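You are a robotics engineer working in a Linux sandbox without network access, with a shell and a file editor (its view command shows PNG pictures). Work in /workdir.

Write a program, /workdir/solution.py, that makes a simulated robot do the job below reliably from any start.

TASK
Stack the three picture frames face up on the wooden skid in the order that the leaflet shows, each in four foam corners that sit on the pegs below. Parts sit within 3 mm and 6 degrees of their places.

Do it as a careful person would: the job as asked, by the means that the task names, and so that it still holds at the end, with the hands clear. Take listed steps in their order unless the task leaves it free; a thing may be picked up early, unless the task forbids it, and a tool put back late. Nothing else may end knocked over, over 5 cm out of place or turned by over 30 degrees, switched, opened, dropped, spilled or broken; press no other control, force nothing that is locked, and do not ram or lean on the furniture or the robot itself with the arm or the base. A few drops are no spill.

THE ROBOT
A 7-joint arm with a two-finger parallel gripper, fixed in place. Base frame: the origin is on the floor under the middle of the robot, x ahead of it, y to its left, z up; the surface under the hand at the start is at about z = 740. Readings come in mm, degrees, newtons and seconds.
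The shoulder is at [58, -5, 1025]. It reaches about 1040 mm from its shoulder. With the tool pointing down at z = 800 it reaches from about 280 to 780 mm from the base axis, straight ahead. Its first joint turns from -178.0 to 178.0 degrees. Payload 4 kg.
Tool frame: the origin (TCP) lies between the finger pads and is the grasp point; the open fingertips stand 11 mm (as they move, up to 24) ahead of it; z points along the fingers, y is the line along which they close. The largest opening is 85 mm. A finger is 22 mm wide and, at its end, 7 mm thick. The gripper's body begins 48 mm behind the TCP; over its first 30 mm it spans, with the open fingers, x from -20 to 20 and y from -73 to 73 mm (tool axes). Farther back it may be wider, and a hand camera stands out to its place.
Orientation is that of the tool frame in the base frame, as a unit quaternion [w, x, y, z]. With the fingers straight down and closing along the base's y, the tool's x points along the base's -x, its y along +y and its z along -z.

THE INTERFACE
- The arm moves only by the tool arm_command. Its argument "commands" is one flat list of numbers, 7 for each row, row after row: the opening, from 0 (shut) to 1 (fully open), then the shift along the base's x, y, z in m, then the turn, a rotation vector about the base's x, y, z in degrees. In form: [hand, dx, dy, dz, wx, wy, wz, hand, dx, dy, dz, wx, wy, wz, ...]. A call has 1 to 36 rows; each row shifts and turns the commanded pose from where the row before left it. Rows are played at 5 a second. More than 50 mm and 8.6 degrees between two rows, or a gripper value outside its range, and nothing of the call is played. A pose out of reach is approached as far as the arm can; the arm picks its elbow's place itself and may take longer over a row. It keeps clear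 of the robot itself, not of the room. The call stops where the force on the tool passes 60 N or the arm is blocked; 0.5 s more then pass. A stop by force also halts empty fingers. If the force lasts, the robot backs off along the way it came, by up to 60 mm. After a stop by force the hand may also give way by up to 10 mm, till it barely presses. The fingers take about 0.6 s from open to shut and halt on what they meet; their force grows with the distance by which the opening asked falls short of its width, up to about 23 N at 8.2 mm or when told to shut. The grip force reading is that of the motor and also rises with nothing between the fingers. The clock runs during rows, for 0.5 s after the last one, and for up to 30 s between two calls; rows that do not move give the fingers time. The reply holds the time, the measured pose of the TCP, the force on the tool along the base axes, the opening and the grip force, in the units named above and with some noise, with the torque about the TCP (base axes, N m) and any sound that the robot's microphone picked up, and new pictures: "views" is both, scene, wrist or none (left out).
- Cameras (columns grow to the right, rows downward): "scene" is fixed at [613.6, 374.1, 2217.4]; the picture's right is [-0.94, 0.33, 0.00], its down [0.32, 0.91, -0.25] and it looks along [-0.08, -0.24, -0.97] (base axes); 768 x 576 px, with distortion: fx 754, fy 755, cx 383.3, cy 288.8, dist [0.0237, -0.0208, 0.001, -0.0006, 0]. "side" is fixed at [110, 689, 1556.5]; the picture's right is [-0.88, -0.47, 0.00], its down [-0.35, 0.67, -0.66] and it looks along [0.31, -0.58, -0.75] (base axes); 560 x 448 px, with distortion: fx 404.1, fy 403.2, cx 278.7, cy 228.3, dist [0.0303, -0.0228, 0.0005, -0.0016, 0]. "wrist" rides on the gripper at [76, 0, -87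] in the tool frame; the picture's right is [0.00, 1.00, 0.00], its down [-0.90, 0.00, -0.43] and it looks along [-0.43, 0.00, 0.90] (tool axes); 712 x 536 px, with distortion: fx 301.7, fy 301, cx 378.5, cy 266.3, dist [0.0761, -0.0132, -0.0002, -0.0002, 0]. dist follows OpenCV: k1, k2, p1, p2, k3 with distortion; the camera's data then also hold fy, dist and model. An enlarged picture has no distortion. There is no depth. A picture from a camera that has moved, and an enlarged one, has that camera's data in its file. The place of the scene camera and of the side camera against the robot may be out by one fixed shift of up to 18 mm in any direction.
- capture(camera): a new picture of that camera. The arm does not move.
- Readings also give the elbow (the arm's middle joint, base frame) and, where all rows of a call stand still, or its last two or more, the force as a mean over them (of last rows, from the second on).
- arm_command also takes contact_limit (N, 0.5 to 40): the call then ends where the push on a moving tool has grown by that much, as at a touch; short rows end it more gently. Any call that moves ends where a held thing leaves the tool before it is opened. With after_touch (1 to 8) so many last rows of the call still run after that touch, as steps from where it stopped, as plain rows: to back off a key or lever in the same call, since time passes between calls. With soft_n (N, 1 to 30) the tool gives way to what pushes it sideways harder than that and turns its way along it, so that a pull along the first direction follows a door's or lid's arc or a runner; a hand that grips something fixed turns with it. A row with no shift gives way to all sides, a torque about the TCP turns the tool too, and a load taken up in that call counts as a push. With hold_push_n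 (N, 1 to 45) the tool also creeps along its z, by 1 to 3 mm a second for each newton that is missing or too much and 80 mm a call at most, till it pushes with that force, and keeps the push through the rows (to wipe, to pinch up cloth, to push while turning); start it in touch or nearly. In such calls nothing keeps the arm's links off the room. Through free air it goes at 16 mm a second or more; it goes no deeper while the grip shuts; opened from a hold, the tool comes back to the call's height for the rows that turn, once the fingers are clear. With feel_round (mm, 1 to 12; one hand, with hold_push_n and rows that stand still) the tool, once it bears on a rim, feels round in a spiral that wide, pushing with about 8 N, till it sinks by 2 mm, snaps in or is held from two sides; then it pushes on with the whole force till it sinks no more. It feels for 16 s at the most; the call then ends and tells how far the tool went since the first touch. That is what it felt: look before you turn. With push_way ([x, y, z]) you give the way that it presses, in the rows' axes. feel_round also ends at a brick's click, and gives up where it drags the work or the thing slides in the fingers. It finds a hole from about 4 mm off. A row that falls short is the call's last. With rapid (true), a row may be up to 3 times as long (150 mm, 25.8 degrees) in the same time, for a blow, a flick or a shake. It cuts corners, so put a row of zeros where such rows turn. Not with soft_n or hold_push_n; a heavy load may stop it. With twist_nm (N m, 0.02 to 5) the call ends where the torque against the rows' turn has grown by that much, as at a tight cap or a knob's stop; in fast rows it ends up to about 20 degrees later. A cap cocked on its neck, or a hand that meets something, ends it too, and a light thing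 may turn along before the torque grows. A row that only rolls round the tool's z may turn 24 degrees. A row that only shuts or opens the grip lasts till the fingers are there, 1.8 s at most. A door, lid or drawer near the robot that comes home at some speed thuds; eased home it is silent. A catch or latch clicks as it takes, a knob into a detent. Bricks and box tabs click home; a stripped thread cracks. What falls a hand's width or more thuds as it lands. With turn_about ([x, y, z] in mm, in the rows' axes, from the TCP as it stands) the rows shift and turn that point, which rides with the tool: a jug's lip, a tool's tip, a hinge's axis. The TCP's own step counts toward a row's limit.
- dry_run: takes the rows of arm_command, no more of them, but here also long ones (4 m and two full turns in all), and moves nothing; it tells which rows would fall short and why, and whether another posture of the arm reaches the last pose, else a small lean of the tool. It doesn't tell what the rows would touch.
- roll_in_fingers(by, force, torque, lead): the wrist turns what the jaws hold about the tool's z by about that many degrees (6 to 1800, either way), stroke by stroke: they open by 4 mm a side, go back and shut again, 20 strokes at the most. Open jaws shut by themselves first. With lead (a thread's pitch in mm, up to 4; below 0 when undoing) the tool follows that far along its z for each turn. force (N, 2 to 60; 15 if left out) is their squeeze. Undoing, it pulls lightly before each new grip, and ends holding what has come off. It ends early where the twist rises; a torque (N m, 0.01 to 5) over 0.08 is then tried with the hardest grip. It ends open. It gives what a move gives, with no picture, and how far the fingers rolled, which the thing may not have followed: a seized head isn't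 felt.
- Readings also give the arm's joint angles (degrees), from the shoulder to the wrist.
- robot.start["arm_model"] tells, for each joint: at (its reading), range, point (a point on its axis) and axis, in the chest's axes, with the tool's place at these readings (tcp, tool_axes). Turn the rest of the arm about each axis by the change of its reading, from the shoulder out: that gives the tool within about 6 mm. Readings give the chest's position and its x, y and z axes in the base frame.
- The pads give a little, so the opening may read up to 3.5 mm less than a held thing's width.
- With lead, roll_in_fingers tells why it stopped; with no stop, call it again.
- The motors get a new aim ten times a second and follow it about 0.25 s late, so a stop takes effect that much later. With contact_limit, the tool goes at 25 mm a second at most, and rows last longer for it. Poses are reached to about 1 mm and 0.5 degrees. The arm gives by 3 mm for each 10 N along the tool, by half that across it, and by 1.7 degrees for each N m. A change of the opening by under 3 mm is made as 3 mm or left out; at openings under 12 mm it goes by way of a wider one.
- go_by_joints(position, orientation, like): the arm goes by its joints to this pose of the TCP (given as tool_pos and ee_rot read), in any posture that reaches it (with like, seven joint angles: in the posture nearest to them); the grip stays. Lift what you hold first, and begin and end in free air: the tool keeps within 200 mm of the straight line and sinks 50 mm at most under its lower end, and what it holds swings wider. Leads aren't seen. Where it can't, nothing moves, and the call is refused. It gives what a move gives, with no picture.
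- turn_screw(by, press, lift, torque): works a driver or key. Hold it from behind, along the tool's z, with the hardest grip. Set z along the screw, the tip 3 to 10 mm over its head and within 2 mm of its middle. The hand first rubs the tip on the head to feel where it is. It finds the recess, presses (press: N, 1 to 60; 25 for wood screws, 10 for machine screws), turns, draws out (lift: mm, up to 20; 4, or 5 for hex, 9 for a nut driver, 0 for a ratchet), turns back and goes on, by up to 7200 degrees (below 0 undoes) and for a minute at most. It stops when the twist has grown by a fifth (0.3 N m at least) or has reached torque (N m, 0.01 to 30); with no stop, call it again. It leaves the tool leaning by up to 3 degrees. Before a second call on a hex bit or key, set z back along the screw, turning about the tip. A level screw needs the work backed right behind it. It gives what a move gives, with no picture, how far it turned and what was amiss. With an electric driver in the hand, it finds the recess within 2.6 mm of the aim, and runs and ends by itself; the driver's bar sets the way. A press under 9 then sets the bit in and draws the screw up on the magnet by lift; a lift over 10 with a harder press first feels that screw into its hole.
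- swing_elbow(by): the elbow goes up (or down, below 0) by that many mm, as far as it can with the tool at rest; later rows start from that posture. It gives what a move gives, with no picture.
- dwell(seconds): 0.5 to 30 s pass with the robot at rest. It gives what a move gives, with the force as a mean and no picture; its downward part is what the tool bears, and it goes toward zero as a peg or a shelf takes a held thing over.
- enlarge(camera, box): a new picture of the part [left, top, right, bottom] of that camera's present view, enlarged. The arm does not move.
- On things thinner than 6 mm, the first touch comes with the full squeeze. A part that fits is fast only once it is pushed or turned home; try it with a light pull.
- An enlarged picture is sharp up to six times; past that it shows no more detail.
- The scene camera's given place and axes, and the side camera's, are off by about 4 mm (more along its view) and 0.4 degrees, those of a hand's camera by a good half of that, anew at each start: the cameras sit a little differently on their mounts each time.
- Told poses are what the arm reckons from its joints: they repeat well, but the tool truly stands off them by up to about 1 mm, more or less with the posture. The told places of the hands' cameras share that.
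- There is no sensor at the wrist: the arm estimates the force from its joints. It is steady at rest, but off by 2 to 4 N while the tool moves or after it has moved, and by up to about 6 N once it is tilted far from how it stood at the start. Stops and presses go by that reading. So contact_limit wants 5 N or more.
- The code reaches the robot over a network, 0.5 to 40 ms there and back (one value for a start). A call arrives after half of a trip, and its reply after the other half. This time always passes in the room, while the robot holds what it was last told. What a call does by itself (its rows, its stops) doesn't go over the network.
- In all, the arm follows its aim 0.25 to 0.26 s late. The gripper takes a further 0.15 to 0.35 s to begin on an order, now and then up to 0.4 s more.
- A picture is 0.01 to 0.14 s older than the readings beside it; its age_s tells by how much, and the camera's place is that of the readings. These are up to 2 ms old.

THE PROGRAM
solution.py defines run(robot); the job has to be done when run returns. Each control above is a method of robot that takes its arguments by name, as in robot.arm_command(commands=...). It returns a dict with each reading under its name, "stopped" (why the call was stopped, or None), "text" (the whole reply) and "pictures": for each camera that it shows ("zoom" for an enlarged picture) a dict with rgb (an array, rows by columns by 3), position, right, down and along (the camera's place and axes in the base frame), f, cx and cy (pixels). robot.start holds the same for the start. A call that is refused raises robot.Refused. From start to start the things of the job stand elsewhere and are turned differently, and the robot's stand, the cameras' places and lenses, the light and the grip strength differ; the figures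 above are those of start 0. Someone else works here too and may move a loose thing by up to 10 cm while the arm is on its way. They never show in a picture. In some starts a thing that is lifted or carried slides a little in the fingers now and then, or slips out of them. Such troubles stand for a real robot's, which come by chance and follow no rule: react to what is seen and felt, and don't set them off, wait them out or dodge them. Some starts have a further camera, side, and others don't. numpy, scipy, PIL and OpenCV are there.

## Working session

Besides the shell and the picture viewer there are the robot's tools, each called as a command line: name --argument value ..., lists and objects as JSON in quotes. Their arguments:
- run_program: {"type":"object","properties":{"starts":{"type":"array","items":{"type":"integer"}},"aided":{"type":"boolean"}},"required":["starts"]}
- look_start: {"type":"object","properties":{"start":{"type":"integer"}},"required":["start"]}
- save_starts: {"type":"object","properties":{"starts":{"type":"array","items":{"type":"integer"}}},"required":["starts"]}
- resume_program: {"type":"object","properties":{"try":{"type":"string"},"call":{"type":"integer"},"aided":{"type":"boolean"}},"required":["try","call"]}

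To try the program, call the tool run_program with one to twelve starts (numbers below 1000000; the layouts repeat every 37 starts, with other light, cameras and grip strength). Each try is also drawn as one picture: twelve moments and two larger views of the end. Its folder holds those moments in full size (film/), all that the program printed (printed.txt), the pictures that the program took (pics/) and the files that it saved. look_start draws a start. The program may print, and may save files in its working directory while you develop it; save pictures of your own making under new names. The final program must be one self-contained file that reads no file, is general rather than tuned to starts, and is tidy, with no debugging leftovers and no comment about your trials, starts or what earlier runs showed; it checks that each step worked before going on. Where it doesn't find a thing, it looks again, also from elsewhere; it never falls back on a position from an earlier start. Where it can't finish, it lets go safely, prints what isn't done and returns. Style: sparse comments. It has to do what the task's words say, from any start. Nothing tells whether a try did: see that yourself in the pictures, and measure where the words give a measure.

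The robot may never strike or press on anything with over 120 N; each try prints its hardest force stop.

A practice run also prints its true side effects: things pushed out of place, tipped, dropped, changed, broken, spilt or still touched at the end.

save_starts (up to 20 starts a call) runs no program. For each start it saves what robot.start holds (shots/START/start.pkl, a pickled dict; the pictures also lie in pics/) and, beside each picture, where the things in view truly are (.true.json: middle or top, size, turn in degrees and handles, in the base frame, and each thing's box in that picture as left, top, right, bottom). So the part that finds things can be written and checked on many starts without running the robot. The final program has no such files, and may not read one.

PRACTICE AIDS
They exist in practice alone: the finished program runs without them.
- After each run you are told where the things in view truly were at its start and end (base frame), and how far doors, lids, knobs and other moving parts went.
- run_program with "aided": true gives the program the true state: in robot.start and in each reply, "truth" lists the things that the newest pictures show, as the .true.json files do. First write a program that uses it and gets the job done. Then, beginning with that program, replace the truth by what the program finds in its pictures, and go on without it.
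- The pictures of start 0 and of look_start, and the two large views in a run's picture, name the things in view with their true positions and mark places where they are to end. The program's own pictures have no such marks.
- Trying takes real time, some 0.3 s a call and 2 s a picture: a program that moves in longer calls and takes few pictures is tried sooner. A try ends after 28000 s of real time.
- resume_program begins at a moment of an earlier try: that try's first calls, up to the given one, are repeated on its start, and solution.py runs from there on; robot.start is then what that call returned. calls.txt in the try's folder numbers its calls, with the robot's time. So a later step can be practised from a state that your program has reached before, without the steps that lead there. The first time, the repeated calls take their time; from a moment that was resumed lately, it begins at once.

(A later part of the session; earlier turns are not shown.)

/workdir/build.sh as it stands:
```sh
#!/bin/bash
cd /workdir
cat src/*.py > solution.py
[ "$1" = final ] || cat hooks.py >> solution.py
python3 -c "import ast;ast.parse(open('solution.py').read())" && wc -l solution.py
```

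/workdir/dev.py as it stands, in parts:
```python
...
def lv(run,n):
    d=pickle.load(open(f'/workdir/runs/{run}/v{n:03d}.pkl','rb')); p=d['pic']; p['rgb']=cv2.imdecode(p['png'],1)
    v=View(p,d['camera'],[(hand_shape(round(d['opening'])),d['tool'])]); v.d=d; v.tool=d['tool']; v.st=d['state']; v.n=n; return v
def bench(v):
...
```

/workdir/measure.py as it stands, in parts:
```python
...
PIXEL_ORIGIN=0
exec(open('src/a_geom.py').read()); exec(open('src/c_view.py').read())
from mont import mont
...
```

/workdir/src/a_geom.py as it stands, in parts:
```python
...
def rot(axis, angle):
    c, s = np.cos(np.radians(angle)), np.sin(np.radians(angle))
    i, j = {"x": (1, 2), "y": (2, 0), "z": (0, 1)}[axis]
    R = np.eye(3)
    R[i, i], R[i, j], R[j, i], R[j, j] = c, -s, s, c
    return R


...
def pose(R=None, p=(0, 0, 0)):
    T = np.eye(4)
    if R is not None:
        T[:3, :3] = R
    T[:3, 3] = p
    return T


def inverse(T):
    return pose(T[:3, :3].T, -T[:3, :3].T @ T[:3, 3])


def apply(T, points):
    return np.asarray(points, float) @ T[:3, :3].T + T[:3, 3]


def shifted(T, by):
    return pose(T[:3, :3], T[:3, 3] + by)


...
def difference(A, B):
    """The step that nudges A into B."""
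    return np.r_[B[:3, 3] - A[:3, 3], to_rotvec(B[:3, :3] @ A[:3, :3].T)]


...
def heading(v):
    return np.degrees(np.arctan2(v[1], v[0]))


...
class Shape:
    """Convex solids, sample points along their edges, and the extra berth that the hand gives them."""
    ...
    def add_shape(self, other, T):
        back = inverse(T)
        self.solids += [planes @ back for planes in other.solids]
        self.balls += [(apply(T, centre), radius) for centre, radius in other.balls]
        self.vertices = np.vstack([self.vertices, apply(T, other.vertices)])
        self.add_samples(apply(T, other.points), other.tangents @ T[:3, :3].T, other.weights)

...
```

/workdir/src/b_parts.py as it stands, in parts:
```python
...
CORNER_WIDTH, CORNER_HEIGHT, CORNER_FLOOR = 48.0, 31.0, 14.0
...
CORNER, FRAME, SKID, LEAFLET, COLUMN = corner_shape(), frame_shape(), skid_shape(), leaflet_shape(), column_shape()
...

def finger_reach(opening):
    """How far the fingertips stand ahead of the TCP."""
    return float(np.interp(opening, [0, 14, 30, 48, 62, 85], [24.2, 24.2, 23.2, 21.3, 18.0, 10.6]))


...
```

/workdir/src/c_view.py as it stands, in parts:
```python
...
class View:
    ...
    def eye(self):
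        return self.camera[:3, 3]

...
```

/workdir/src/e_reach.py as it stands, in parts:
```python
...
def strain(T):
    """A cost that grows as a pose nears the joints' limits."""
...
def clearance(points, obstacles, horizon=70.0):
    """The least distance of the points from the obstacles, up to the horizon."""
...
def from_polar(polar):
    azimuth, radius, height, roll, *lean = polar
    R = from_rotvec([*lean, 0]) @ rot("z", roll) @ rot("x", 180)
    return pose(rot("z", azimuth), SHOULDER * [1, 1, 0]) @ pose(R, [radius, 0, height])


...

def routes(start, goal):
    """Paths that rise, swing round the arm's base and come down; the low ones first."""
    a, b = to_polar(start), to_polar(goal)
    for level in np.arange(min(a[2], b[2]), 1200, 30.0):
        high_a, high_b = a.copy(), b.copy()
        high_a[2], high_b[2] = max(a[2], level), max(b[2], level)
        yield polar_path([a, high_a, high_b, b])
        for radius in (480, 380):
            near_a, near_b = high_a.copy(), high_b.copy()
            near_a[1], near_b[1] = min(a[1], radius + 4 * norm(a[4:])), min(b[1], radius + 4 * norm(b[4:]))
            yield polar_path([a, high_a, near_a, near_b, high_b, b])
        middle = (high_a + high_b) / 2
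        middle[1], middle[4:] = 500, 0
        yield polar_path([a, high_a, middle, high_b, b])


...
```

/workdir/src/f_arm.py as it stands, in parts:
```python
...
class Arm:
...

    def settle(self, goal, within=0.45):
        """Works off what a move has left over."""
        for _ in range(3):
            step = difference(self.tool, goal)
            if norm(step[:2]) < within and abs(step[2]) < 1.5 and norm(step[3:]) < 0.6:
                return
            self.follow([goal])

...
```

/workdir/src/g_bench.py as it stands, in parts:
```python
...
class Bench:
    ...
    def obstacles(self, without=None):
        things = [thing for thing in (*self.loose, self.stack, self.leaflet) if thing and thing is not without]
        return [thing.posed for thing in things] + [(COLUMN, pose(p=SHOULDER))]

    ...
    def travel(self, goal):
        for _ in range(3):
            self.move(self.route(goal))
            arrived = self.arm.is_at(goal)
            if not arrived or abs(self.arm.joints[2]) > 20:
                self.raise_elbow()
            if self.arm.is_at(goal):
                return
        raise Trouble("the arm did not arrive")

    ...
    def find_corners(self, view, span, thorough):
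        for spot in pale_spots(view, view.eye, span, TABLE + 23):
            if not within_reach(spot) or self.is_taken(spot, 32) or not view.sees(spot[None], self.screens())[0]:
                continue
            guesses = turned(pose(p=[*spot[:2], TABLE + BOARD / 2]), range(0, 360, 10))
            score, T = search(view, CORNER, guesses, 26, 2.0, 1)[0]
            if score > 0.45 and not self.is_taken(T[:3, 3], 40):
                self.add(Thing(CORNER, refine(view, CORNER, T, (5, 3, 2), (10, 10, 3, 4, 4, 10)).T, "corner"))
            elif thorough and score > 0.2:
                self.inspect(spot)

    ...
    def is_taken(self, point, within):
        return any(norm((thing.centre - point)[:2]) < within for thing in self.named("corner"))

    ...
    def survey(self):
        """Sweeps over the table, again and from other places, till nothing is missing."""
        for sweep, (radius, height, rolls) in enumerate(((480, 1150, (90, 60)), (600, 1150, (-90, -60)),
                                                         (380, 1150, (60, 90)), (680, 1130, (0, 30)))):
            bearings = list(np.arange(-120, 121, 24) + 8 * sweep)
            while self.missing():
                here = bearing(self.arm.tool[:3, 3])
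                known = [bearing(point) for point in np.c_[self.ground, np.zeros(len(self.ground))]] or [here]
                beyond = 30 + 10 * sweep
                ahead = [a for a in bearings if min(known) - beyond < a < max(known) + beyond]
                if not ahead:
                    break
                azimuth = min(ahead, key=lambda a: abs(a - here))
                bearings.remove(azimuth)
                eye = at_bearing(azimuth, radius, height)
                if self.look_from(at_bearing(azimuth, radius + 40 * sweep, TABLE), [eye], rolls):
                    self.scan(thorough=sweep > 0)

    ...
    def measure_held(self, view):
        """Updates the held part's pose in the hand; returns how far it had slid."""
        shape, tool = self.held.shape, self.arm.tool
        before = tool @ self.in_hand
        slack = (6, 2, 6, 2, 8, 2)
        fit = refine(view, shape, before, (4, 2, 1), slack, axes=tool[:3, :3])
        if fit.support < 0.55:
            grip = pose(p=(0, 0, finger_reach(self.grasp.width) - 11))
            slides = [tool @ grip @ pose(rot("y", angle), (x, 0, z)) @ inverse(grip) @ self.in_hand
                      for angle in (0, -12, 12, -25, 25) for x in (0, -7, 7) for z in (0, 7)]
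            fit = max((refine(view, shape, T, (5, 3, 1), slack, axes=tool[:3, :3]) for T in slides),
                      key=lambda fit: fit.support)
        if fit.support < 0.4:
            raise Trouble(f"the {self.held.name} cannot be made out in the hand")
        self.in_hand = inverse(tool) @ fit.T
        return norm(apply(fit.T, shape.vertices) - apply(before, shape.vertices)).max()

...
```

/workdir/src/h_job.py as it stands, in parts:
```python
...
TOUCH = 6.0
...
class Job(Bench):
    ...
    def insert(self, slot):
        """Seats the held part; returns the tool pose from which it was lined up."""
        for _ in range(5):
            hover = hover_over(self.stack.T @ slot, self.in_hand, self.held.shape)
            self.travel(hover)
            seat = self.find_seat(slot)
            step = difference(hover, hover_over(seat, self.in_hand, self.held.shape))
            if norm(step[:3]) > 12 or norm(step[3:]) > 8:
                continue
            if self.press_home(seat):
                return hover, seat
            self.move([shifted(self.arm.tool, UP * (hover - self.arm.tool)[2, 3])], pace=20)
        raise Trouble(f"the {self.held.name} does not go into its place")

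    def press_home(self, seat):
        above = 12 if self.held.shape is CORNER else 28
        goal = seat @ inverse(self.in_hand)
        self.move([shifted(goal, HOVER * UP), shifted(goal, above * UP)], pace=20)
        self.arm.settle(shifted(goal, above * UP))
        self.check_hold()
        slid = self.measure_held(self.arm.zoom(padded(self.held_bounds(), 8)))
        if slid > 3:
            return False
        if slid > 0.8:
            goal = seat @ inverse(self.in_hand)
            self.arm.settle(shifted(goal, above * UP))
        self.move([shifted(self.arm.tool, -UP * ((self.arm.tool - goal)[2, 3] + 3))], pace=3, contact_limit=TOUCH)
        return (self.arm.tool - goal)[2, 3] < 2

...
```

View /workdir/v/a.png

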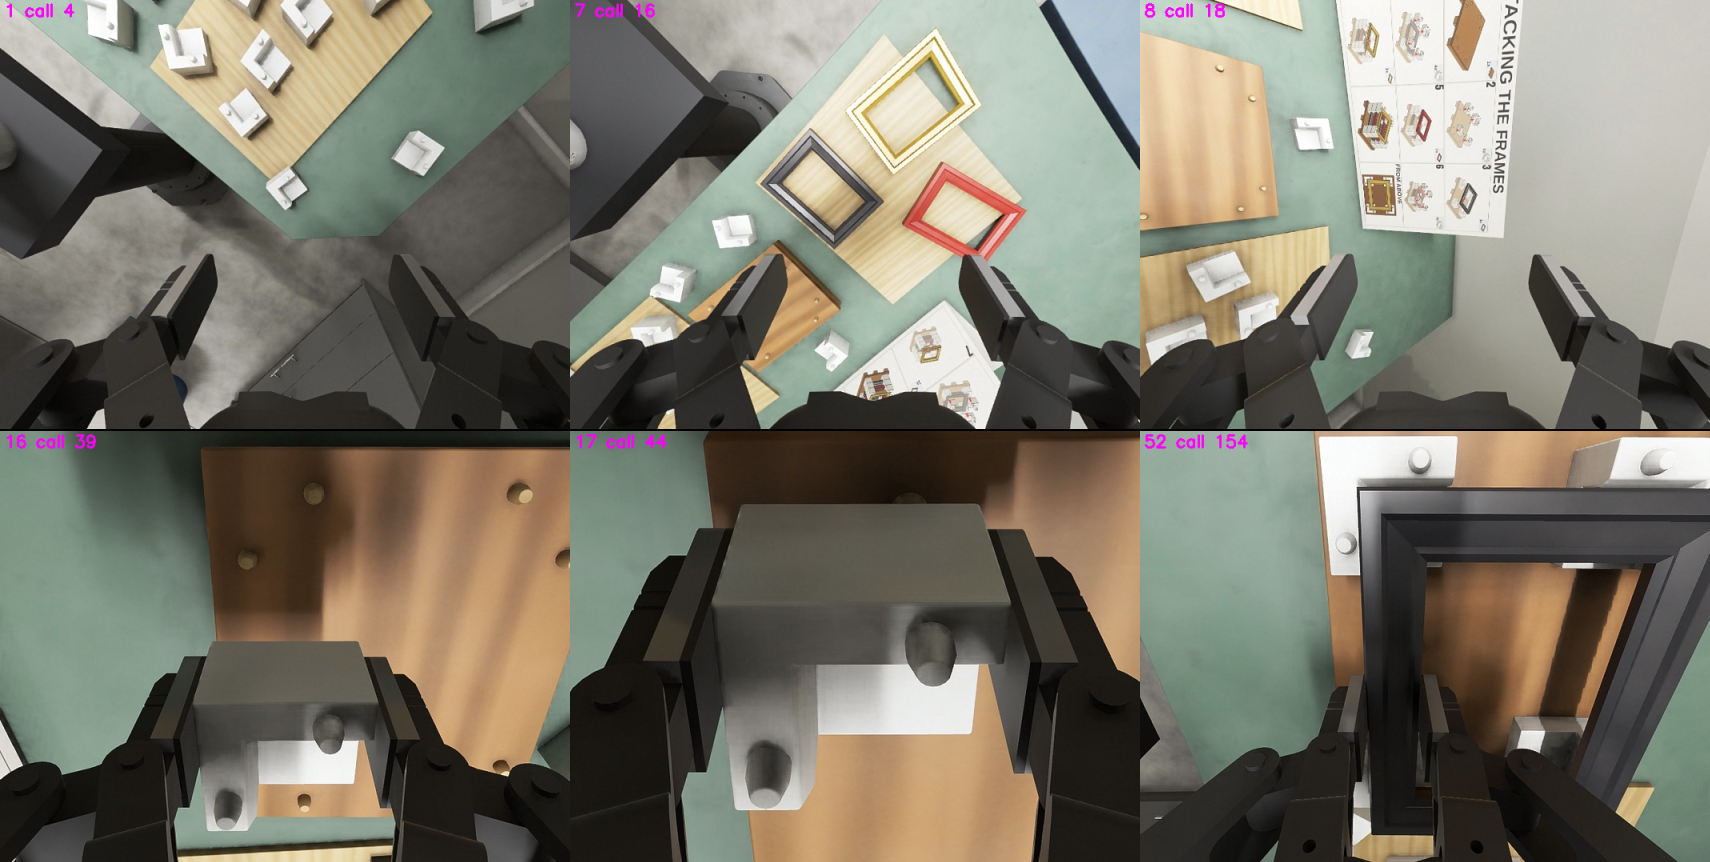

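View /workdir/runs/005_start0/film.png

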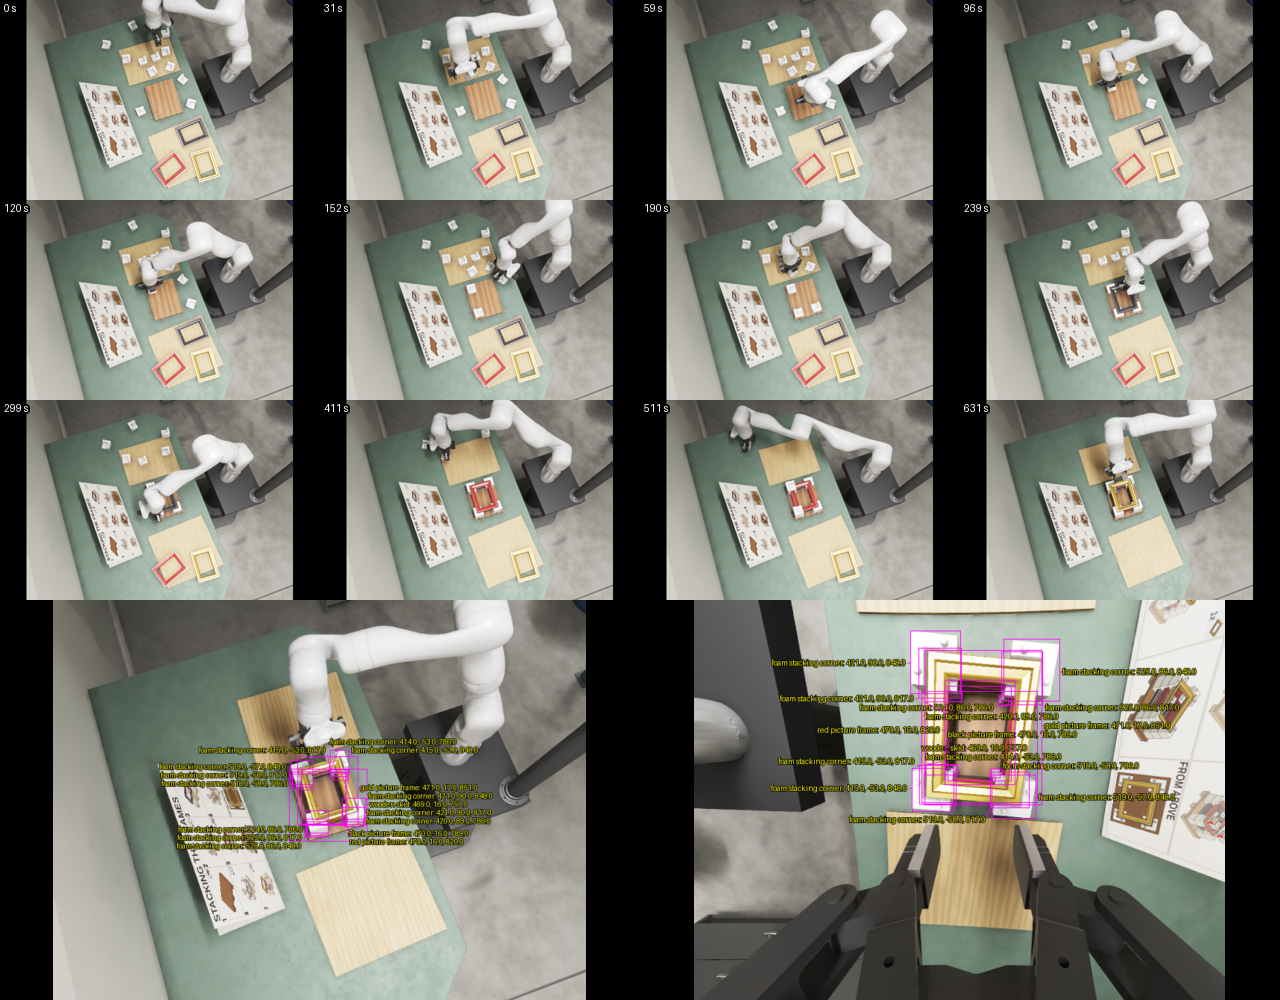

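```bash
cd /workdir; git init -q 2>/dev/null; cat > .gitignore <<E
runs
shots
data
pics
v
start0
E
git add -A >/dev/null 2>&1; git -c user.name=a -c user.email=a@b commit -qm "first full program" 2>&1 | tail -1
python3 - <<'E'
import re
def sub(f,a,b):
    s=open(f).read(); assert s.count(a)==1,(f,a,s.count(a)); open(f,'w').write(s.replace(a,b))
sub('src/a_geom.py',"back = inverse(T)\n        self.solids +=","back = np.linalg.inv(T)\n        self.solids +=")
sub('src/b_parts.py','''def finger_reach(opening):''','''def squeezed(shape, direction, share):
    result = Shape()
    result.add_shape(shape, pose(np.eye(3) - (1 - share) * np.outer(direction, direction)))
    return result


def finger_reach(opening):''')
sub('src/e_reach.py','''        high_a, high_b = a.copy(), b.copy()
        high_a[2], high_b[2] = max(a[2], level), max(b[2], level)
''','''        high_a, high_b = raised(a, level), raised(b, level)
''')
sub('src/e_reach.py','''def routes(start, goal):''','''def raised(polar, level):
    """The pose lifted to a level, and drawn in as far as that takes."""
    high = polar.copy()
    high[2] = max(polar[2], level)
    while high[2] > polar[2] and high[1] > 550 and strain(from_polar(high)) > 2:
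        high[1] -= 15
    return high


def routes(start, goal):''')
sub('src/f_arm.py','''        for _ in range(3):
            step = difference(self.tool, goal)''','''        for _ in range(2):
            step = difference(self.tool, goal)''')
sub('src/f_arm.py','within=0.45','within=0.55')
sub('src/g_bench.py','''        shape, tool = self.held.shape, self.arm.tool
        before''','''        shape, tool = self.held.shape, self.arm.tool
        if self.grasp.width == CORNER_WIDTH:
            shape = squeezed(shape, self.grasp.tool[:3, 1], (self.arm.opening + 0.2) / CORNER_WIDTH)
        before''')
sub('src/g_bench.py','''            if score > 0.45 and not self.is_taken(T[:3, 3], 40):''','''            if score > 0.45 and clearance(apply(T, CORNER.points), self.obstacles()) > -4:''')
sub('src/g_bench.py','key=lambda a: abs(a - here))','key=lambda a: abs(a - here) + abs(a))')
sub('src/h_job.py','''        for _ in range(5):
            hover = hover_over''','''        for offset in ((0, 0), (0, 0), (-1, 0), (1, 0), (0, 1), (0, -1), (0, 0)):
            hover = hover_over''')
sub('src/h_job.py','''            if self.press_home(seat):''','''            if self.press_home(shifted(seat, rot("z", heading(hover[:, 0]))[:, :2] @ offset)):''')
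sub('src/h_job.py','[2, 3] + 3))]','[2, 3] + 2))]')
E
./build.sh; python3 - <<'E'
from dev import *
run='005_start0'
for n in (17,29,35,41,47,58,64,70,77,88,107,117,126):
    v=lv(run,n); b=bench(v); a=b.in_hand.copy(); ax=np.round(b.grasp.tool[:3,1]); b.grasp.tool[:3,1]=ax; b.measure_held(v); print(n,difference(a,b.in_hand))
E
```

```text
bash: line 53: git: command not found
1465 solution.py
17 [ 0.88  0.48 -0.51 -0.45 -0.12  0.18]
29 [ 0.72  0.44 -0.94 -0.27  0.93  0.08]
35 [-0.38  0.53  0.06  0.02 -0.18  0.24]
41 [ 1.15  0.11 -1.72  0.47  0.3  -0.14]
47 [ 1.24 -0.18 -0.64  0.9   0.7   0.36]
58 [ 0.22  0.71 -0.39 -0.19  0.09  0.09]
64 [ 0.16 -0.45 -0.11 -0.06  0.18 -0.21]
70 [ 0.29 -0.26 -0.03 -0.25  0.22  0.11]
77 [ 0.67  0.06 -0.94 -0.58  0.65  0.5 ]
88 [ 0.03 -0.07 -0.17  0.15  0.11  0.28]
107 [ 0.97  0.2  -0.81 -0.33 -0.01 -0.05]
117 [ 1.28 -0.2  -1.21  0.75  0.7   0.06]
126 [ 0.49  0.38 -0.69 -1.71  0.28 -0.22]
```

```bash
cd /workdir; rm -f .gitignore; mkdir -p bak; cp -r src bak/src_01
```

```text
(no output)
```

run_program --starts '[1,2,3]'

```text
start 1: the program ran to its end; ended at 166 s after 122 calls; force stops 0; side effects: fr corner5 is still touched; fr corner11 is still touched; picture: runs/006_start1/film.png
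truly, at the start (base frame, mm): wooden skid middle [421.0, 366.0, 757.0], turned -47.0 degrees; foam stacking corner middle [740.0, 98.0, 759.0], turned -141.0 degrees; foam stacking corner middle [569.0, 76.0, 765.0], turned 60.0 degrees; foam stacking corner middle [650.0, 26.0, 762.0], turned -57.0 degrees; foam stacking corner middle [680.0, 153.0, 765.0], turned 139.0 degrees; black picture frame middle [198.0, 457.0, 754.0], turned 42.0 degrees; foam stacking corner middle [268.0, 306.0, 759.0], turned 119.0 degrees; foam stacking corner middle [578.0, 161.0, 765.0], turned -43.0 degrees; foam stacking corner middle [635.0, 218.0, 765.0], turned -46.0 degrees; foam stacking corner middle [647.0, 334.0, 765.0], turned 26.0 degrees; red picture frame middle [275.0, 630.0, 754.0], turned -48.0 degrees; foam stacking corner middle [459.0, 84.0, 763.0], turned 109.0 degrees; foam stacking corner middle [342.0, 240.0, 759.0], turned -78.0 degrees; foam stacking corner middle [507.0, 515.0, 759.0], turned -142.0 degrees; foam stacking corner middle [799.0, 184.0, 763.0], turned -95.0 degrees; gold picture frame middle [78.0, 579.0, 754.0], turned 32.0 degrees
truly, at the end (base frame, mm): wooden skid middle [419.0, 364.0, 757.0], turned -46.0 degrees; foam stacking corner middle [740.0, 98.0, 759.0], turned -141.0 degrees; foam stacking corner middle [569.0, 76.0, 765.0], turned 60.0 degrees; foam stacking corner middle [650.0, 26.0, 762.0], turned -57.0 degrees; foam stacking corner middle [680.0, 153.0, 765.0], turned 139.0 degrees; black picture frame middle [198.0, 457.0, 754.0], turned 42.0 degrees; foam stacking corner middle [548.0, 239.0, 814.0], turned -135.0 degrees; foam stacking corner middle [578.0, 161.0, 765.0], turned -43.0 degrees; foam stacking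 corner middle [635.0, 218.0, 765.0], turned -46.0 degrees; foam stacking corner middle [647.0, 334.0, 765.0], turned 26.0 degrees; red picture frame middle [275.0, 630.0, 754.0], turned -48.0 degrees; foam stacking corner middle [459.0, 84.0, 763.0], turned 109.0 degrees; foam stacking corner middle [506.0, 348.0, 786.0], turned 134.0 degrees; foam stacking corner middle [550.0, 238.0, 843.0], turned -135.0 degrees; foam stacking corner middle [799.0, 184.0, 763.0], turned -95.0 degrees; gold picture frame middle [78.0, 579.0, 754.0], turned 32.0 degrees
Trying again: the corner does not sit in its place.
Trying again: the corner cannot be made out in the hand.
Trying again: the corner cannot be made out in the hand.
Trying again: the corner cannot be made out in the hand.
Trying again: the corner cannot be made out in the hand.
Trying again: the corner cannot be made out in the hand.
Trying again: the corner cannot be made out in the hand.
Trying again: the corner cannot be made out in the hand.
Trying again: the corner cannot be made out in the hand.
Trying again: the corner cannot be made out in the hand.
Trying again: the corner cannot be made out in the hand.
Trying again: the corner cannot be made out in the hand.
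Not done: a corner could not be placed.
calls 122 clock 165.1 cpu 31 real 251

start 2: the program ran to its end; ended at 660 s after 413 calls; force stops 0; side effects: fr corner9 is still touched; picture: runs/006_start2/film.png
truly, at the start (base frame, mm): wooden skid middle [450.0, -37.0, 757.0], turned -87.0 degrees; foam stacking corner middle [391.0, -215.0, 765.0], turned -49.0 degrees; foam stacking corner middle [309.0, -87.0, 759.0], turned -141.0 degrees; foam stacking corner middle [593.0, 7.0, 759.0], turned -87.0 degrees; foam stacking corner middle [697.0, -486.0, 759.0], turned -38.0 degrees; black picture frame middle [377.0, 185.0, 754.0], turned -5.0 degrees; foam stacking corner middle [293.0, -292.0, 764.0], turned -121.0 degrees; foam stacking corner middle [423.0, -295.0, 765.0], turned -88.0 degrees; foam stacking corner middle [513.0, -297.0, 765.0], turned -64.0 degrees; foam stacking corner middle [523.0, -201.0, 765.0], turned 55.0 degrees; red picture frame middle [555.0, 246.0, 754.0], turned -95.0 degrees; foam stacking corner middle [326.0, -406.0, 765.0], turned -142.0 degrees; foam stacking corner middle [732.0, -341.0, 759.0], turned -177.0 degrees; foam stacking corner middle [595.0, -216.0, 765.0], turned -1.0 degrees; foam stacking corner middle [430.0, -465.0, 759.0], turned -15.0 degrees; gold picture frame middle [375.0, 407.0, 754.0], turned 66.0 degrees
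truly, at the end (base frame, mm): wooden skid middle [450.0, -38.0, 757.0], turned -86.0 degrees; foam stacking corner middle [403.0, -116.0, 789.0], turned 6.0 degrees; foam stacking corner middle [507.0, -106.0, 785.0], turned 94.0 degrees; foam stacking corner middle [497.0, 38.0, 787.0], turned -176.0 degrees; foam stacking corner middle [697.0, -486.0, 759.0], turned -38.0 degrees; black picture frame middle [446.0, -40.0, 801.0], turned -82.0 degrees; foam stacking corner middle [406.0, -119.0, 826.0], turned 8.0 degrees; foam stacking corner middle [496.0, 47.0, 831.0], turned 177.0 degrees; foam stacking corner middle [402.0, 83.0, 764.0], turned 100.0 degrees; foam stacking corner middle [393.0, 30.0, 786.0], turned -86.0 degrees; red picture frame middle [449.0, -40.0, 831.0], turned -84.0 degrees; foam stacking corner middle [462.0, -110.0, 909.0], turned 94.0 degrees; foam stacking corner middle [578.0, -155.0, 759.0], turned -34.0 degrees; foam stacking corner middle [507.0, -106.0, 817.0], turned 94.0 degrees; foam stacking corner middle [430.0, -465.0, 759.0], turned -15.0 degrees; gold picture frame middle [375.0, 407.0, 754.0], turned 66.0 degrees
Looking again: the corner slipped out.
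Looking again: the red slipped out.
Trying again: the corner is not where it was.
Trying again: the corner is not where it was.
Trying again: the corner does not sit in its place.
Trying again: the corner cannot be made out in the hand.
Looking again: the corner slipped out.
Trying again: the skid is not where it was.
Trying again: the corner does not sit in its place.
Trying again: the skid is not where it was.
Trying again: the skid is not where it was.
Trying again: the skid is not where it was.
Trying again: the corner does not sit in its place.
Trying again: the skid is not where it was.
Not done: a corner could not be placed.
calls 413 clock 660.2 cpu 71 real 792

start 3: the program ran to its end; ended at 162 s after 107 calls; force stops 0; side effects: fr corner1 is still touched; fr corner4 is still touched; picture: runs/006_start3/film.png
truly, at the start (base frame, mm): wooden skid middle [433.0, 264.0, 757.0], turned -147.0 degrees; foam stacking corner middle [501.0, 55.0, 765.0], turned -133.0 degrees; foam stacking corner middle [557.0, 112.0, 765.0], turned 137.0 degrees; foam stacking corner middle [647.0, -123.0, 762.0], turned 94.0 degrees; foam stacking corner middle [643.0, 206.0, 765.0], turned -130.0 degrees; black picture frame middle [257.0, 375.0, 754.0], turned 44.0 degrees; foam stacking corner middle [586.0, -11.0, 765.0], turned -138.0 degrees; foam stacking corner middle [614.0, 55.0, 765.0], turned -43.0 degrees; foam stacking corner middle [670.0, 112.0, 765.0], turned -46.0 degrees; foam stacking corner middle [786.0, -67.0, 759.0], turned 32.0 degrees; red picture frame middle [299.0, 581.0, 754.0], turned -41.0 degrees; foam stacking corner middle [847.0, 4.0, 759.0], turned -68.0 degrees; foam stacking corner middle [741.0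, 158.0, 765.0], turned 81.0 degrees; foam stacking corner middle [735.0, 6.0, 765.0], turned -135.0 degrees; foam stacking corner middle [911.0, 261.0, 759.0], turned 89.0 degrees; gold picture frame middle [59.0, 507.0, 753.0], turned 154.0 degrees
truly, at the end (base frame, mm): wooden skid middle [482.0, 163.0, 757.0], turned -150.0 degrees; foam stacking corner middle [582.0, 140.0, 846.0], turned 120.0 degrees; foam stacking corner middle [446.0, 83.0, 786.0], turned 30.0 degrees; foam stacking corner middle [663.0, -160.0, 763.0], turned 126.0 degrees; foam stacking corner middle [582.0, 140.0, 815.0], turned 120.0 degrees; black picture frame middle [257.0, 375.0, 754.0], turned 44.0 degrees; foam stacking corner middle [611.0, -64.0, 765.0], turned -139.0 degrees; foam stacking corner middle [640.0, 2.0, 765.0], turned -44.0 degrees; foam stacking corner middle [697.0, 57.0, 765.0], turned -47.0 degrees; foam stacking corner middle [790.0, -75.0, 759.0], turned 39.0 degrees; red picture frame middle [299.0, 581.0, 754.0], turned -41.0 degrees; foam stacking corner middle [856.0, -2.0, 759.0], turned -58.0 degrees; foam stacking corner middle [768.0, 103.0, 765.0], turned 81.0 degrees; foam stacking corner middle [755.0, -41.0, 765.0], turned -141.0 degrees; foam stacking corner middle [911.0, 261.0, 759.0], turned 89.0 degrees; gold picture frame middle [59.0, 507.0, 753.0], turned 154.0 degrees
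Trying again: the corner does not sit in its place.
Trying again: the corner cannot be made out in the hand.
Trying again: the corner cannot be made out in the hand.
Trying again: the corner cannot be made out in the hand.
Trying again: the corner cannot be made out in the hand.
Trying again: the corner cannot be made out in the hand.
Trying again: the corner cannot be made out in the hand.
Trying again: the corner cannot be made out in the hand.
Trying again: the corner cannot be made out in the hand.
Trying again: the corner cannot be made out in the hand.
Trying again: the corner cannot be made out in the hand.
Trying again: the corner cannot be made out in the hand.
Not done: a corner could not be placed.
calls 107 clock 161.5 cpu 34 real 234
```

```bash
cd /workdir; cat > lg.sh <<'E'
#!/bin/bash
# lg.sh RUN FROMCALL TOCALL : compact log
awk -v a=$2 -v b=$3 '{c=substr($0,2,3)+0; if(c>=a&&c<=b) print}' /workdir/runs/$1/log.txt | sed -E 's/joints allow a turn[^|]*(\| )?//; s/^\[ *([0-9]+) +([0-9.]+) +[0-9]+\]/\1 \2/; s/ +/ /g; s/stopped in row ([0-9]+): the force on the tool changed.*/TOUCH r\1/; s/arm_c/a/' | cut -c1-200
E
chmod +x lg.sh; ./lg.sh 006_start1 20 84
```

```text
20 40.9 < read_leaflet [black, red, gold]
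20 40.9 > calibrate
21 43.5 . a 9 [461.1 324.2 996.4] F [0.9, 0.4, -0.8] op 85.2 [ 42 32 15 74 -18 78 111] 
23 47.3 . a 16 [376.9 324.4 996.9] F [2.4, -0.8, -0.4] op 85.2 [ 74 17 37 100 -14 57 13] 
24 49.8 . go_by 0 [376.4 324. 996.9] F [1.1, -0.5, -0.2] op 85.2 [45 16 -1 98 0 56 0] 
26 53.6 . a 16 [378. 409.3 997.2] F [1.6, 0.5, 0.7] op 85.2 [ 69 32 19 73 0 77 -97] 
27 53.6 mount [1.32, 1.64, -1.87, -0.15, -0.09, -0.03] [421. 368.4 767. ] yaw 133.4 tilt 0.0 0.8
27 53.6 < calibrate True
27 53.6 > fill corner [[-71.8 -51.8 0. ] yaw 0.0 tilt 0.0]
27 53.6 > choose corner [[-71.8 -51.8 0. ] yaw 0.0 tilt 0.0]
27 53.6 < choose [<corner [339.3 240.1 741.4] yaw -78.6 tilt 2.6>, <plan w48.0 o64.0 c0.0 lean 3 roll -121 slot [-71.8 -51.8 0. ]>]
28 55.7 . a 4 [378. 409.1 997.3] F [1.6, 0.5, 0.6] op 64.4 [ 69 32 19 73 0 77 -97] 
29 58.0 . a 9 [341.8 255.1 839.4] F [1.1, 0.8, 0.0] op 64.4 [ 56 29 21 114 -16 42 -104] 
30 59.7 . go_by 0 [341.6 255.2 839.7] F [0.9, 0.5, 0.1] op 64.0 [ 42 28 2 114 -3 41 -116] 
30 59.7 > scan
31 59.7 missing {}
32 59.7 best locate v 14 sup 0.83 share 0.53 [342. 242.3 740.2] yaw -78.4 tilt 0.2
32 59.7 > take <corner [342. 242.3 740.2] yaw -78.4 tilt 0.2> <plan w48.0 o64.0 c0.0 lean 0 roll -121 slot [-71.8 -51.8 0. ]>
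33 61.5 . a 2 [339.2 255.2 838. ] F [1.3, 1.2, 0.0] op 64.4 [ 45 27 3 117 -2 36 -119] 
34 65.0 . a 15 [339.1 256.8 768.4] F [1.3, 0.9, 0.7] op 64.0 [ 44 36 2 120 -4 24 -117] 
35 66.8 . a 4 [339.2 257. 768.8] F [1.6, 0.6, 3.5] op 46.8 [ 44 36 2 120 -4 24 -117] 
36 68.3 . a 5 [339.6 256.9 828.9] F [1.6, 0.6, -0.8] op 46.8 [ 43 28 2 117 -2 35 -118] 
36 68.3 > put [-71.8 -51.8 0. ] yaw 0.0 tilt 0.0
37 75.3 . a 32 [548.4 309. 849.7] F [0.6, 0.2, -0.1] op 46.8 [ 9 57 -51 72 44 70 73] 
38 78.2 . go_by 0 [548.1 308.7 849.6] F [1.3, 0.3, -0.8] op 46.8 [ 31 46 -2 73 2 60 100] 
40 78.2 fit measure_held v 16 sup 0.69 share 0.57 [537.6 322. 820.6] yaw 133.4 tilt 1.0 d [-0.8 3.2 -0.7 1. 0.3 -0.1]
40 78.2 fit measure_stack v 15 sup 0.80 share 0.45 [420.6 368.6 767.3] yaw 133.4 tilt 0.1 d [-0.4 0.2 0.3 0. 0.1 0. ]
40 78.2 fit find_seat v 16 sup 0.79 share 0.32 [420.8 368.7 767.4] yaw 133.3 tilt 0.1 d [ 0.2 0.1 0.1 0. 0. -0.1]
40 78.2 > press_home [507.8 352. 767.2] yaw 133.3 tilt 0.1
41 80.3 . a 7 [517.9 338.8 808.7] F [1.2, 0.5, 1.0] op 46.8 [36 49 -2 77 3 54 94] 
42 80.3 fit measure_held v 17 sup 0.68 share 0.57 [508. 351.8 779.3] yaw 133.4 tilt 0.9 d [ 0.2 0.1 -0.1 -0.4 -0.4 0.1]
43 82.1 . a 6 [518.9 339.4 796. ] F [0.6, -0.2, 4.8] op 46.8 [36 50 -2 78 3 53 94] 
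43 82.1 < press_home True
43 82.1 > let_go
44 83.8 . a 4 [518.6 339.4 794.2] F [1.7, 0.0, 0.7] op 64.0 [36 50 -2 77 3 53 94] 
45 85.4 . a 5 [518. 340.1 848.8] F [1.5, 0.0, -0.8] op 63.6 [36 46 -2 75 4 60 94] 
45 85.4 < let_go <corner [509. 352.5 766.7] yaw 133.4 tilt 0.8>
46 86.5 . a 3 [548.7 309. 848.2] F [-0.5, 0.9, 0.8] op 63.6 [ 31 47 -2 73 2 60 100] 
47 86.5 fit put v 18 sup 0.83 share 0.45 [508.1 352.7 767.1] yaw 133.0 tilt 0.3 d [ 0.4 0.7 -0.1 0.1 0.1 -0.3]
47 86.5 > fill corner [[ 71.8 -51.8 0. ] yaw 90.0 tilt 0.0]
47 86.5 > choose corner [[ 71.8 -51.8 0. ] yaw 90.0 tilt 0.0]
47 86.5 < choose [<corner [267. 306.1 742.2] yaw 119.2 tilt 0.2>, <plan w48.0 o64.0 c0.0 lean 0 roll -26 slot [ 71.8 -51.8 0. ]>]
48 90.7 . a 17 [279.8 313.1 840.2] F [1.2, 0.3, 0.2] op 63.6 [ 73 28 25 116 -19 39 -7] 
49 92.6 . go_by 0 [280.3 312.9 840.2] F [0.2, 0.0, -0.6] op 64.0 [ 54 27 0 116 0 37 -26] 
49 92.6 > scan
50 92.6 missing {}
51 92.6 best locate v 20 sup 0.80 share 0.60 [267.8 307.5 739.8] yaw 119.1 tilt 0.3
51 92.6 > take <corner [267.8 307.5 739.8] yaw 119.1 tilt 0.3> <plan w48.0 o64.0 c0.0 lean 0 roll -26 slot [ 71.8 -51.8 0. ]>
52 94.7 . a 2 [279.7 314.5 838.1] F [0.4, -0.4, 0.0] op 63.6 [ 54 27 0 116 0 37 -26] 
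53 98.2 . a 15 [279.3 314.3 768.2] F [0.2, 1.5, 0.7] op 63.6 [ 54 36 0 119 0 25 -26] 
54 99.9 . a 4 [279.4 314.1 768.7] F [0.0, 1.3, 0.4] op 45.6 [ 54 36 0 119 0 25 -26] 
55 101.5 . a 5 [279.8 314.1 828.8] F [0.8, 0.7, -0.2] op 45.6 [ 54 28 0 116 0 35 -26] 
55 101.5 > put [ 71.8 -51.8 0. ] yaw 90.0 tilt 0.0
56 105.2 . a 16 [429.6 433.7 849.3] F [0.6, -0.2, 0.2] op 45.6 [ 35 49 -28 75 24 62 67] 
57 107.2 . go_by 0 [429.7 434.2 850.2] F [1.3, -0.1, -0.2] op 45.6 [50 46 0 75 0 60 84] 
59 107.2 fit measure_held v 22 sup 0.72 share 0.50 [439.5 425.3 821.4] yaw -137.1 tilt 1.2 d [ 0.3 1.3 -0.5 0.1 0.9 -0.4]
59 107.2 fit measure_stack v 21 sup 0.78 share 0.38 [420.9 368.8 767. ] yaw 133.5 tilt 0.2 d [ 0.2 0.2 -0.3 0. 0.1 0.1]
59 107.2 fit find_seat v 22 sup 0.84 share 0.44 [420.9 368.7 767. ] yaw 133.4 tilt 0.2 d [ 0. -0.1 0. 0.1 0. -0. ]
59 107.2 > press_home [409.1 456.4 767.2] yaw -136.6 tilt 0.2
60 109.3 . a 7 [398.5 464.5 806.6] F [1.9, 1.3, 1.3] op 45.6 [54 49 0 77 1 54 79] 
61 110.2 . a 2 [399. 465.6 808.1] F [1.7, 1.3, 0.8] op 45.6 [54 49 0 77 1 54 79] 
62 110.2 fit measure_held v 23 sup 0.74 share 0.50 [409.6 456.4 779.9] yaw -136.6 tilt 0.2 d [ 0.2 -0.4 0.4 -0.2 -0.3 -0.1]
63 111.9 . a 6 [398.9 465.3 798.5] F [1.4, 1.0, 1.8] op 46.8 [54 50 0 77 1 53 79] TOUCH r5
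63 111.9 < press_home False
64 113.2 . a 4 [398.8 466.1 850.1] F [1.8, 0.7, -0.6] op 46.8 [54 46 -1 74 1 59 79] 
65 114.4 . a 3 [430. 432.6 849.2] F [1.9, 0.5, -0.1] op 46.8 [49 45 -1 76 2 58 83] 
67 114.4 fit measure_held v 25 sup 0.74 share 0.49 [440.6 423.9 821.1] yaw -136.7 tilt 0.3 d [-0. 0.5 0.1 0.3 0.3 -0.1]
67 114.4 fit measure_stack v 24 sup 0.79 share 0.37 [421. 368.7 766.9] yaw 133.4 tilt 0.2 d [ 0.1 -0.1 -0. -0. 0. -0.1]
67 114.4 fit find_seat v 25 sup 0.83 share 0.42 [421. 368.8 767. ] yaw 133.4 tilt 0.2 d [-0. 0.1 0.1 0. -0. -0. ]
67 114.4 > press_home [409.3 456.5 767.1] yaw -136.6 tilt 0.2
68 116.5 . a 7 [399. 465.2 806.5] F [1.1, -0.1, 1.7] op 46.8 [54 49 -1 77 1 54 79] 
69 116.5 fit measure_held v 26 sup 0.75 share 0.49 [409.8 456.4 778.7] yaw -136.7 tilt 0.1 d [ 0.2 -0.1 0.3 -0.2 -0.1 0. ]
70 118.2 . a 6 [399.1 465.5 795.6] F [1.1, -0.1, 4.4] op 46.8 [54 50 -1 77 1 53 79] 
70 118.2 < press_home True
70 118.2 > let_go
71 120.0 . a 4 [399. 465.7 793.5] F [1.4, 0.6, -0.1] op 64.0 [54 50 -1 77 1 52 79] 
72 121.5 . a 5 [398.7 465.4 847.5] F [1.1, 0.3, -0.4] op 64.0 [53 46 -1 74 2 59 79] 
72 121.5 < let_go <corner [409.9 456.7 767.8] yaw -136.7 tilt 0.2>
73 122.6 . a 3 [429.6 432.5 849.3] F [1.4, 1.2, -0.8] op 64.0 [49 45 -2 76 2 58 83] 
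74 122.6 fit put v 27 sup 0.78 share 0.45 [410.4 456.2 764.8] yaw -136.4 tilt 1.4 d [ 1.1 -0.3 -2.3 -0.2 -1.5 0.3]
74 122.6 ! TROUBLE in put the corner does not sit in its place
74 122.6 > choose corner [[ 71.8 -51.8 0. ] yaw 90.0 tilt 0.0]
74 122.6 < choose [<corner [503.1 514.2 740.8] yaw -141.4 tilt 1.8>, <plan w48.0 o64.0 c0.0 lean 2 roll 78 slot [ 71.8 -51.8 0. ]>]
75 124.4 . a 5 [495.2 523.2 839. ] F [2.1, 1.0, -0.3] op 64.0 [49 62 0 41 -2 76 80] 
75 124.4 > scan
76 124.4 missing {}
77 124.4 best locate v 29 sup 0.83 share 0.60 [506.8 516.9 739.5] yaw -142.4 tilt 0.2
77 124.4 > take <corner [506.8 516.9 739.5] yaw -142.4 tilt 0.2> <plan w48.0 o64.0 c0.0 lean 0 roll 77 slot [ 71.8 -51.8 0. ]>
78 126.2 . a 2 [499.4 528.3 838.6] F [2.2, 0.8, -0.1] op 64.0 [50 64 1 36 -1 79 78] 
79 130.0 . a 16 [497.4 528.5 767.9] F [1.8, 0.8, 0.7] op 64.0 [51 68 1 41 0 71 78] 
80 132.1 . a 4 [497.8 528.1 768.2] F [1.4, 1.3, 0.7] op 46.8 [51 68 1 41 0 71 78] 
81 133.6 . a 5 [497.2 528.1 828. ] F [1.6, 0.2, -0.1] op 46.8 [50 64 0 38 0 77 77] 
81 133.6 > put [ 71.8 -51.8 0. ] yaw 90.0 tilt 0.0
82 135.6 . a 7 [430.9 434.2 849.9] F [1.0, 1.0, 0.3] op 46.4 [49 46 -1 75 0 60 84] 
84 135.6 fit measure_held v 31 sup 0.73 share 0.49 [442.1 424.4 821.6] yaw -137.1 tilt 1.3 d [ 1.6 0.3 0. 0.7 1. -0.5]
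84 135.6 fit measure_stack v 30 sup 0.79 share 0.33 [421.1 368.8 767. ] yaw 133.4 tilt 0.2 d [ 0.1 0.1 0.1 -0. 0. -0. ]
84 135.6 fit find_seat v 31 sup 0.81 share 0.37 [421. 368.8 767.1] yaw 133.3 tilt 0.2 d [-0.1 0.1 0.1 0.1 -0. -0. ]
84 135.6 > press_home [409.4 456.6 767.3] yaw -136.7 tilt 0.2
```

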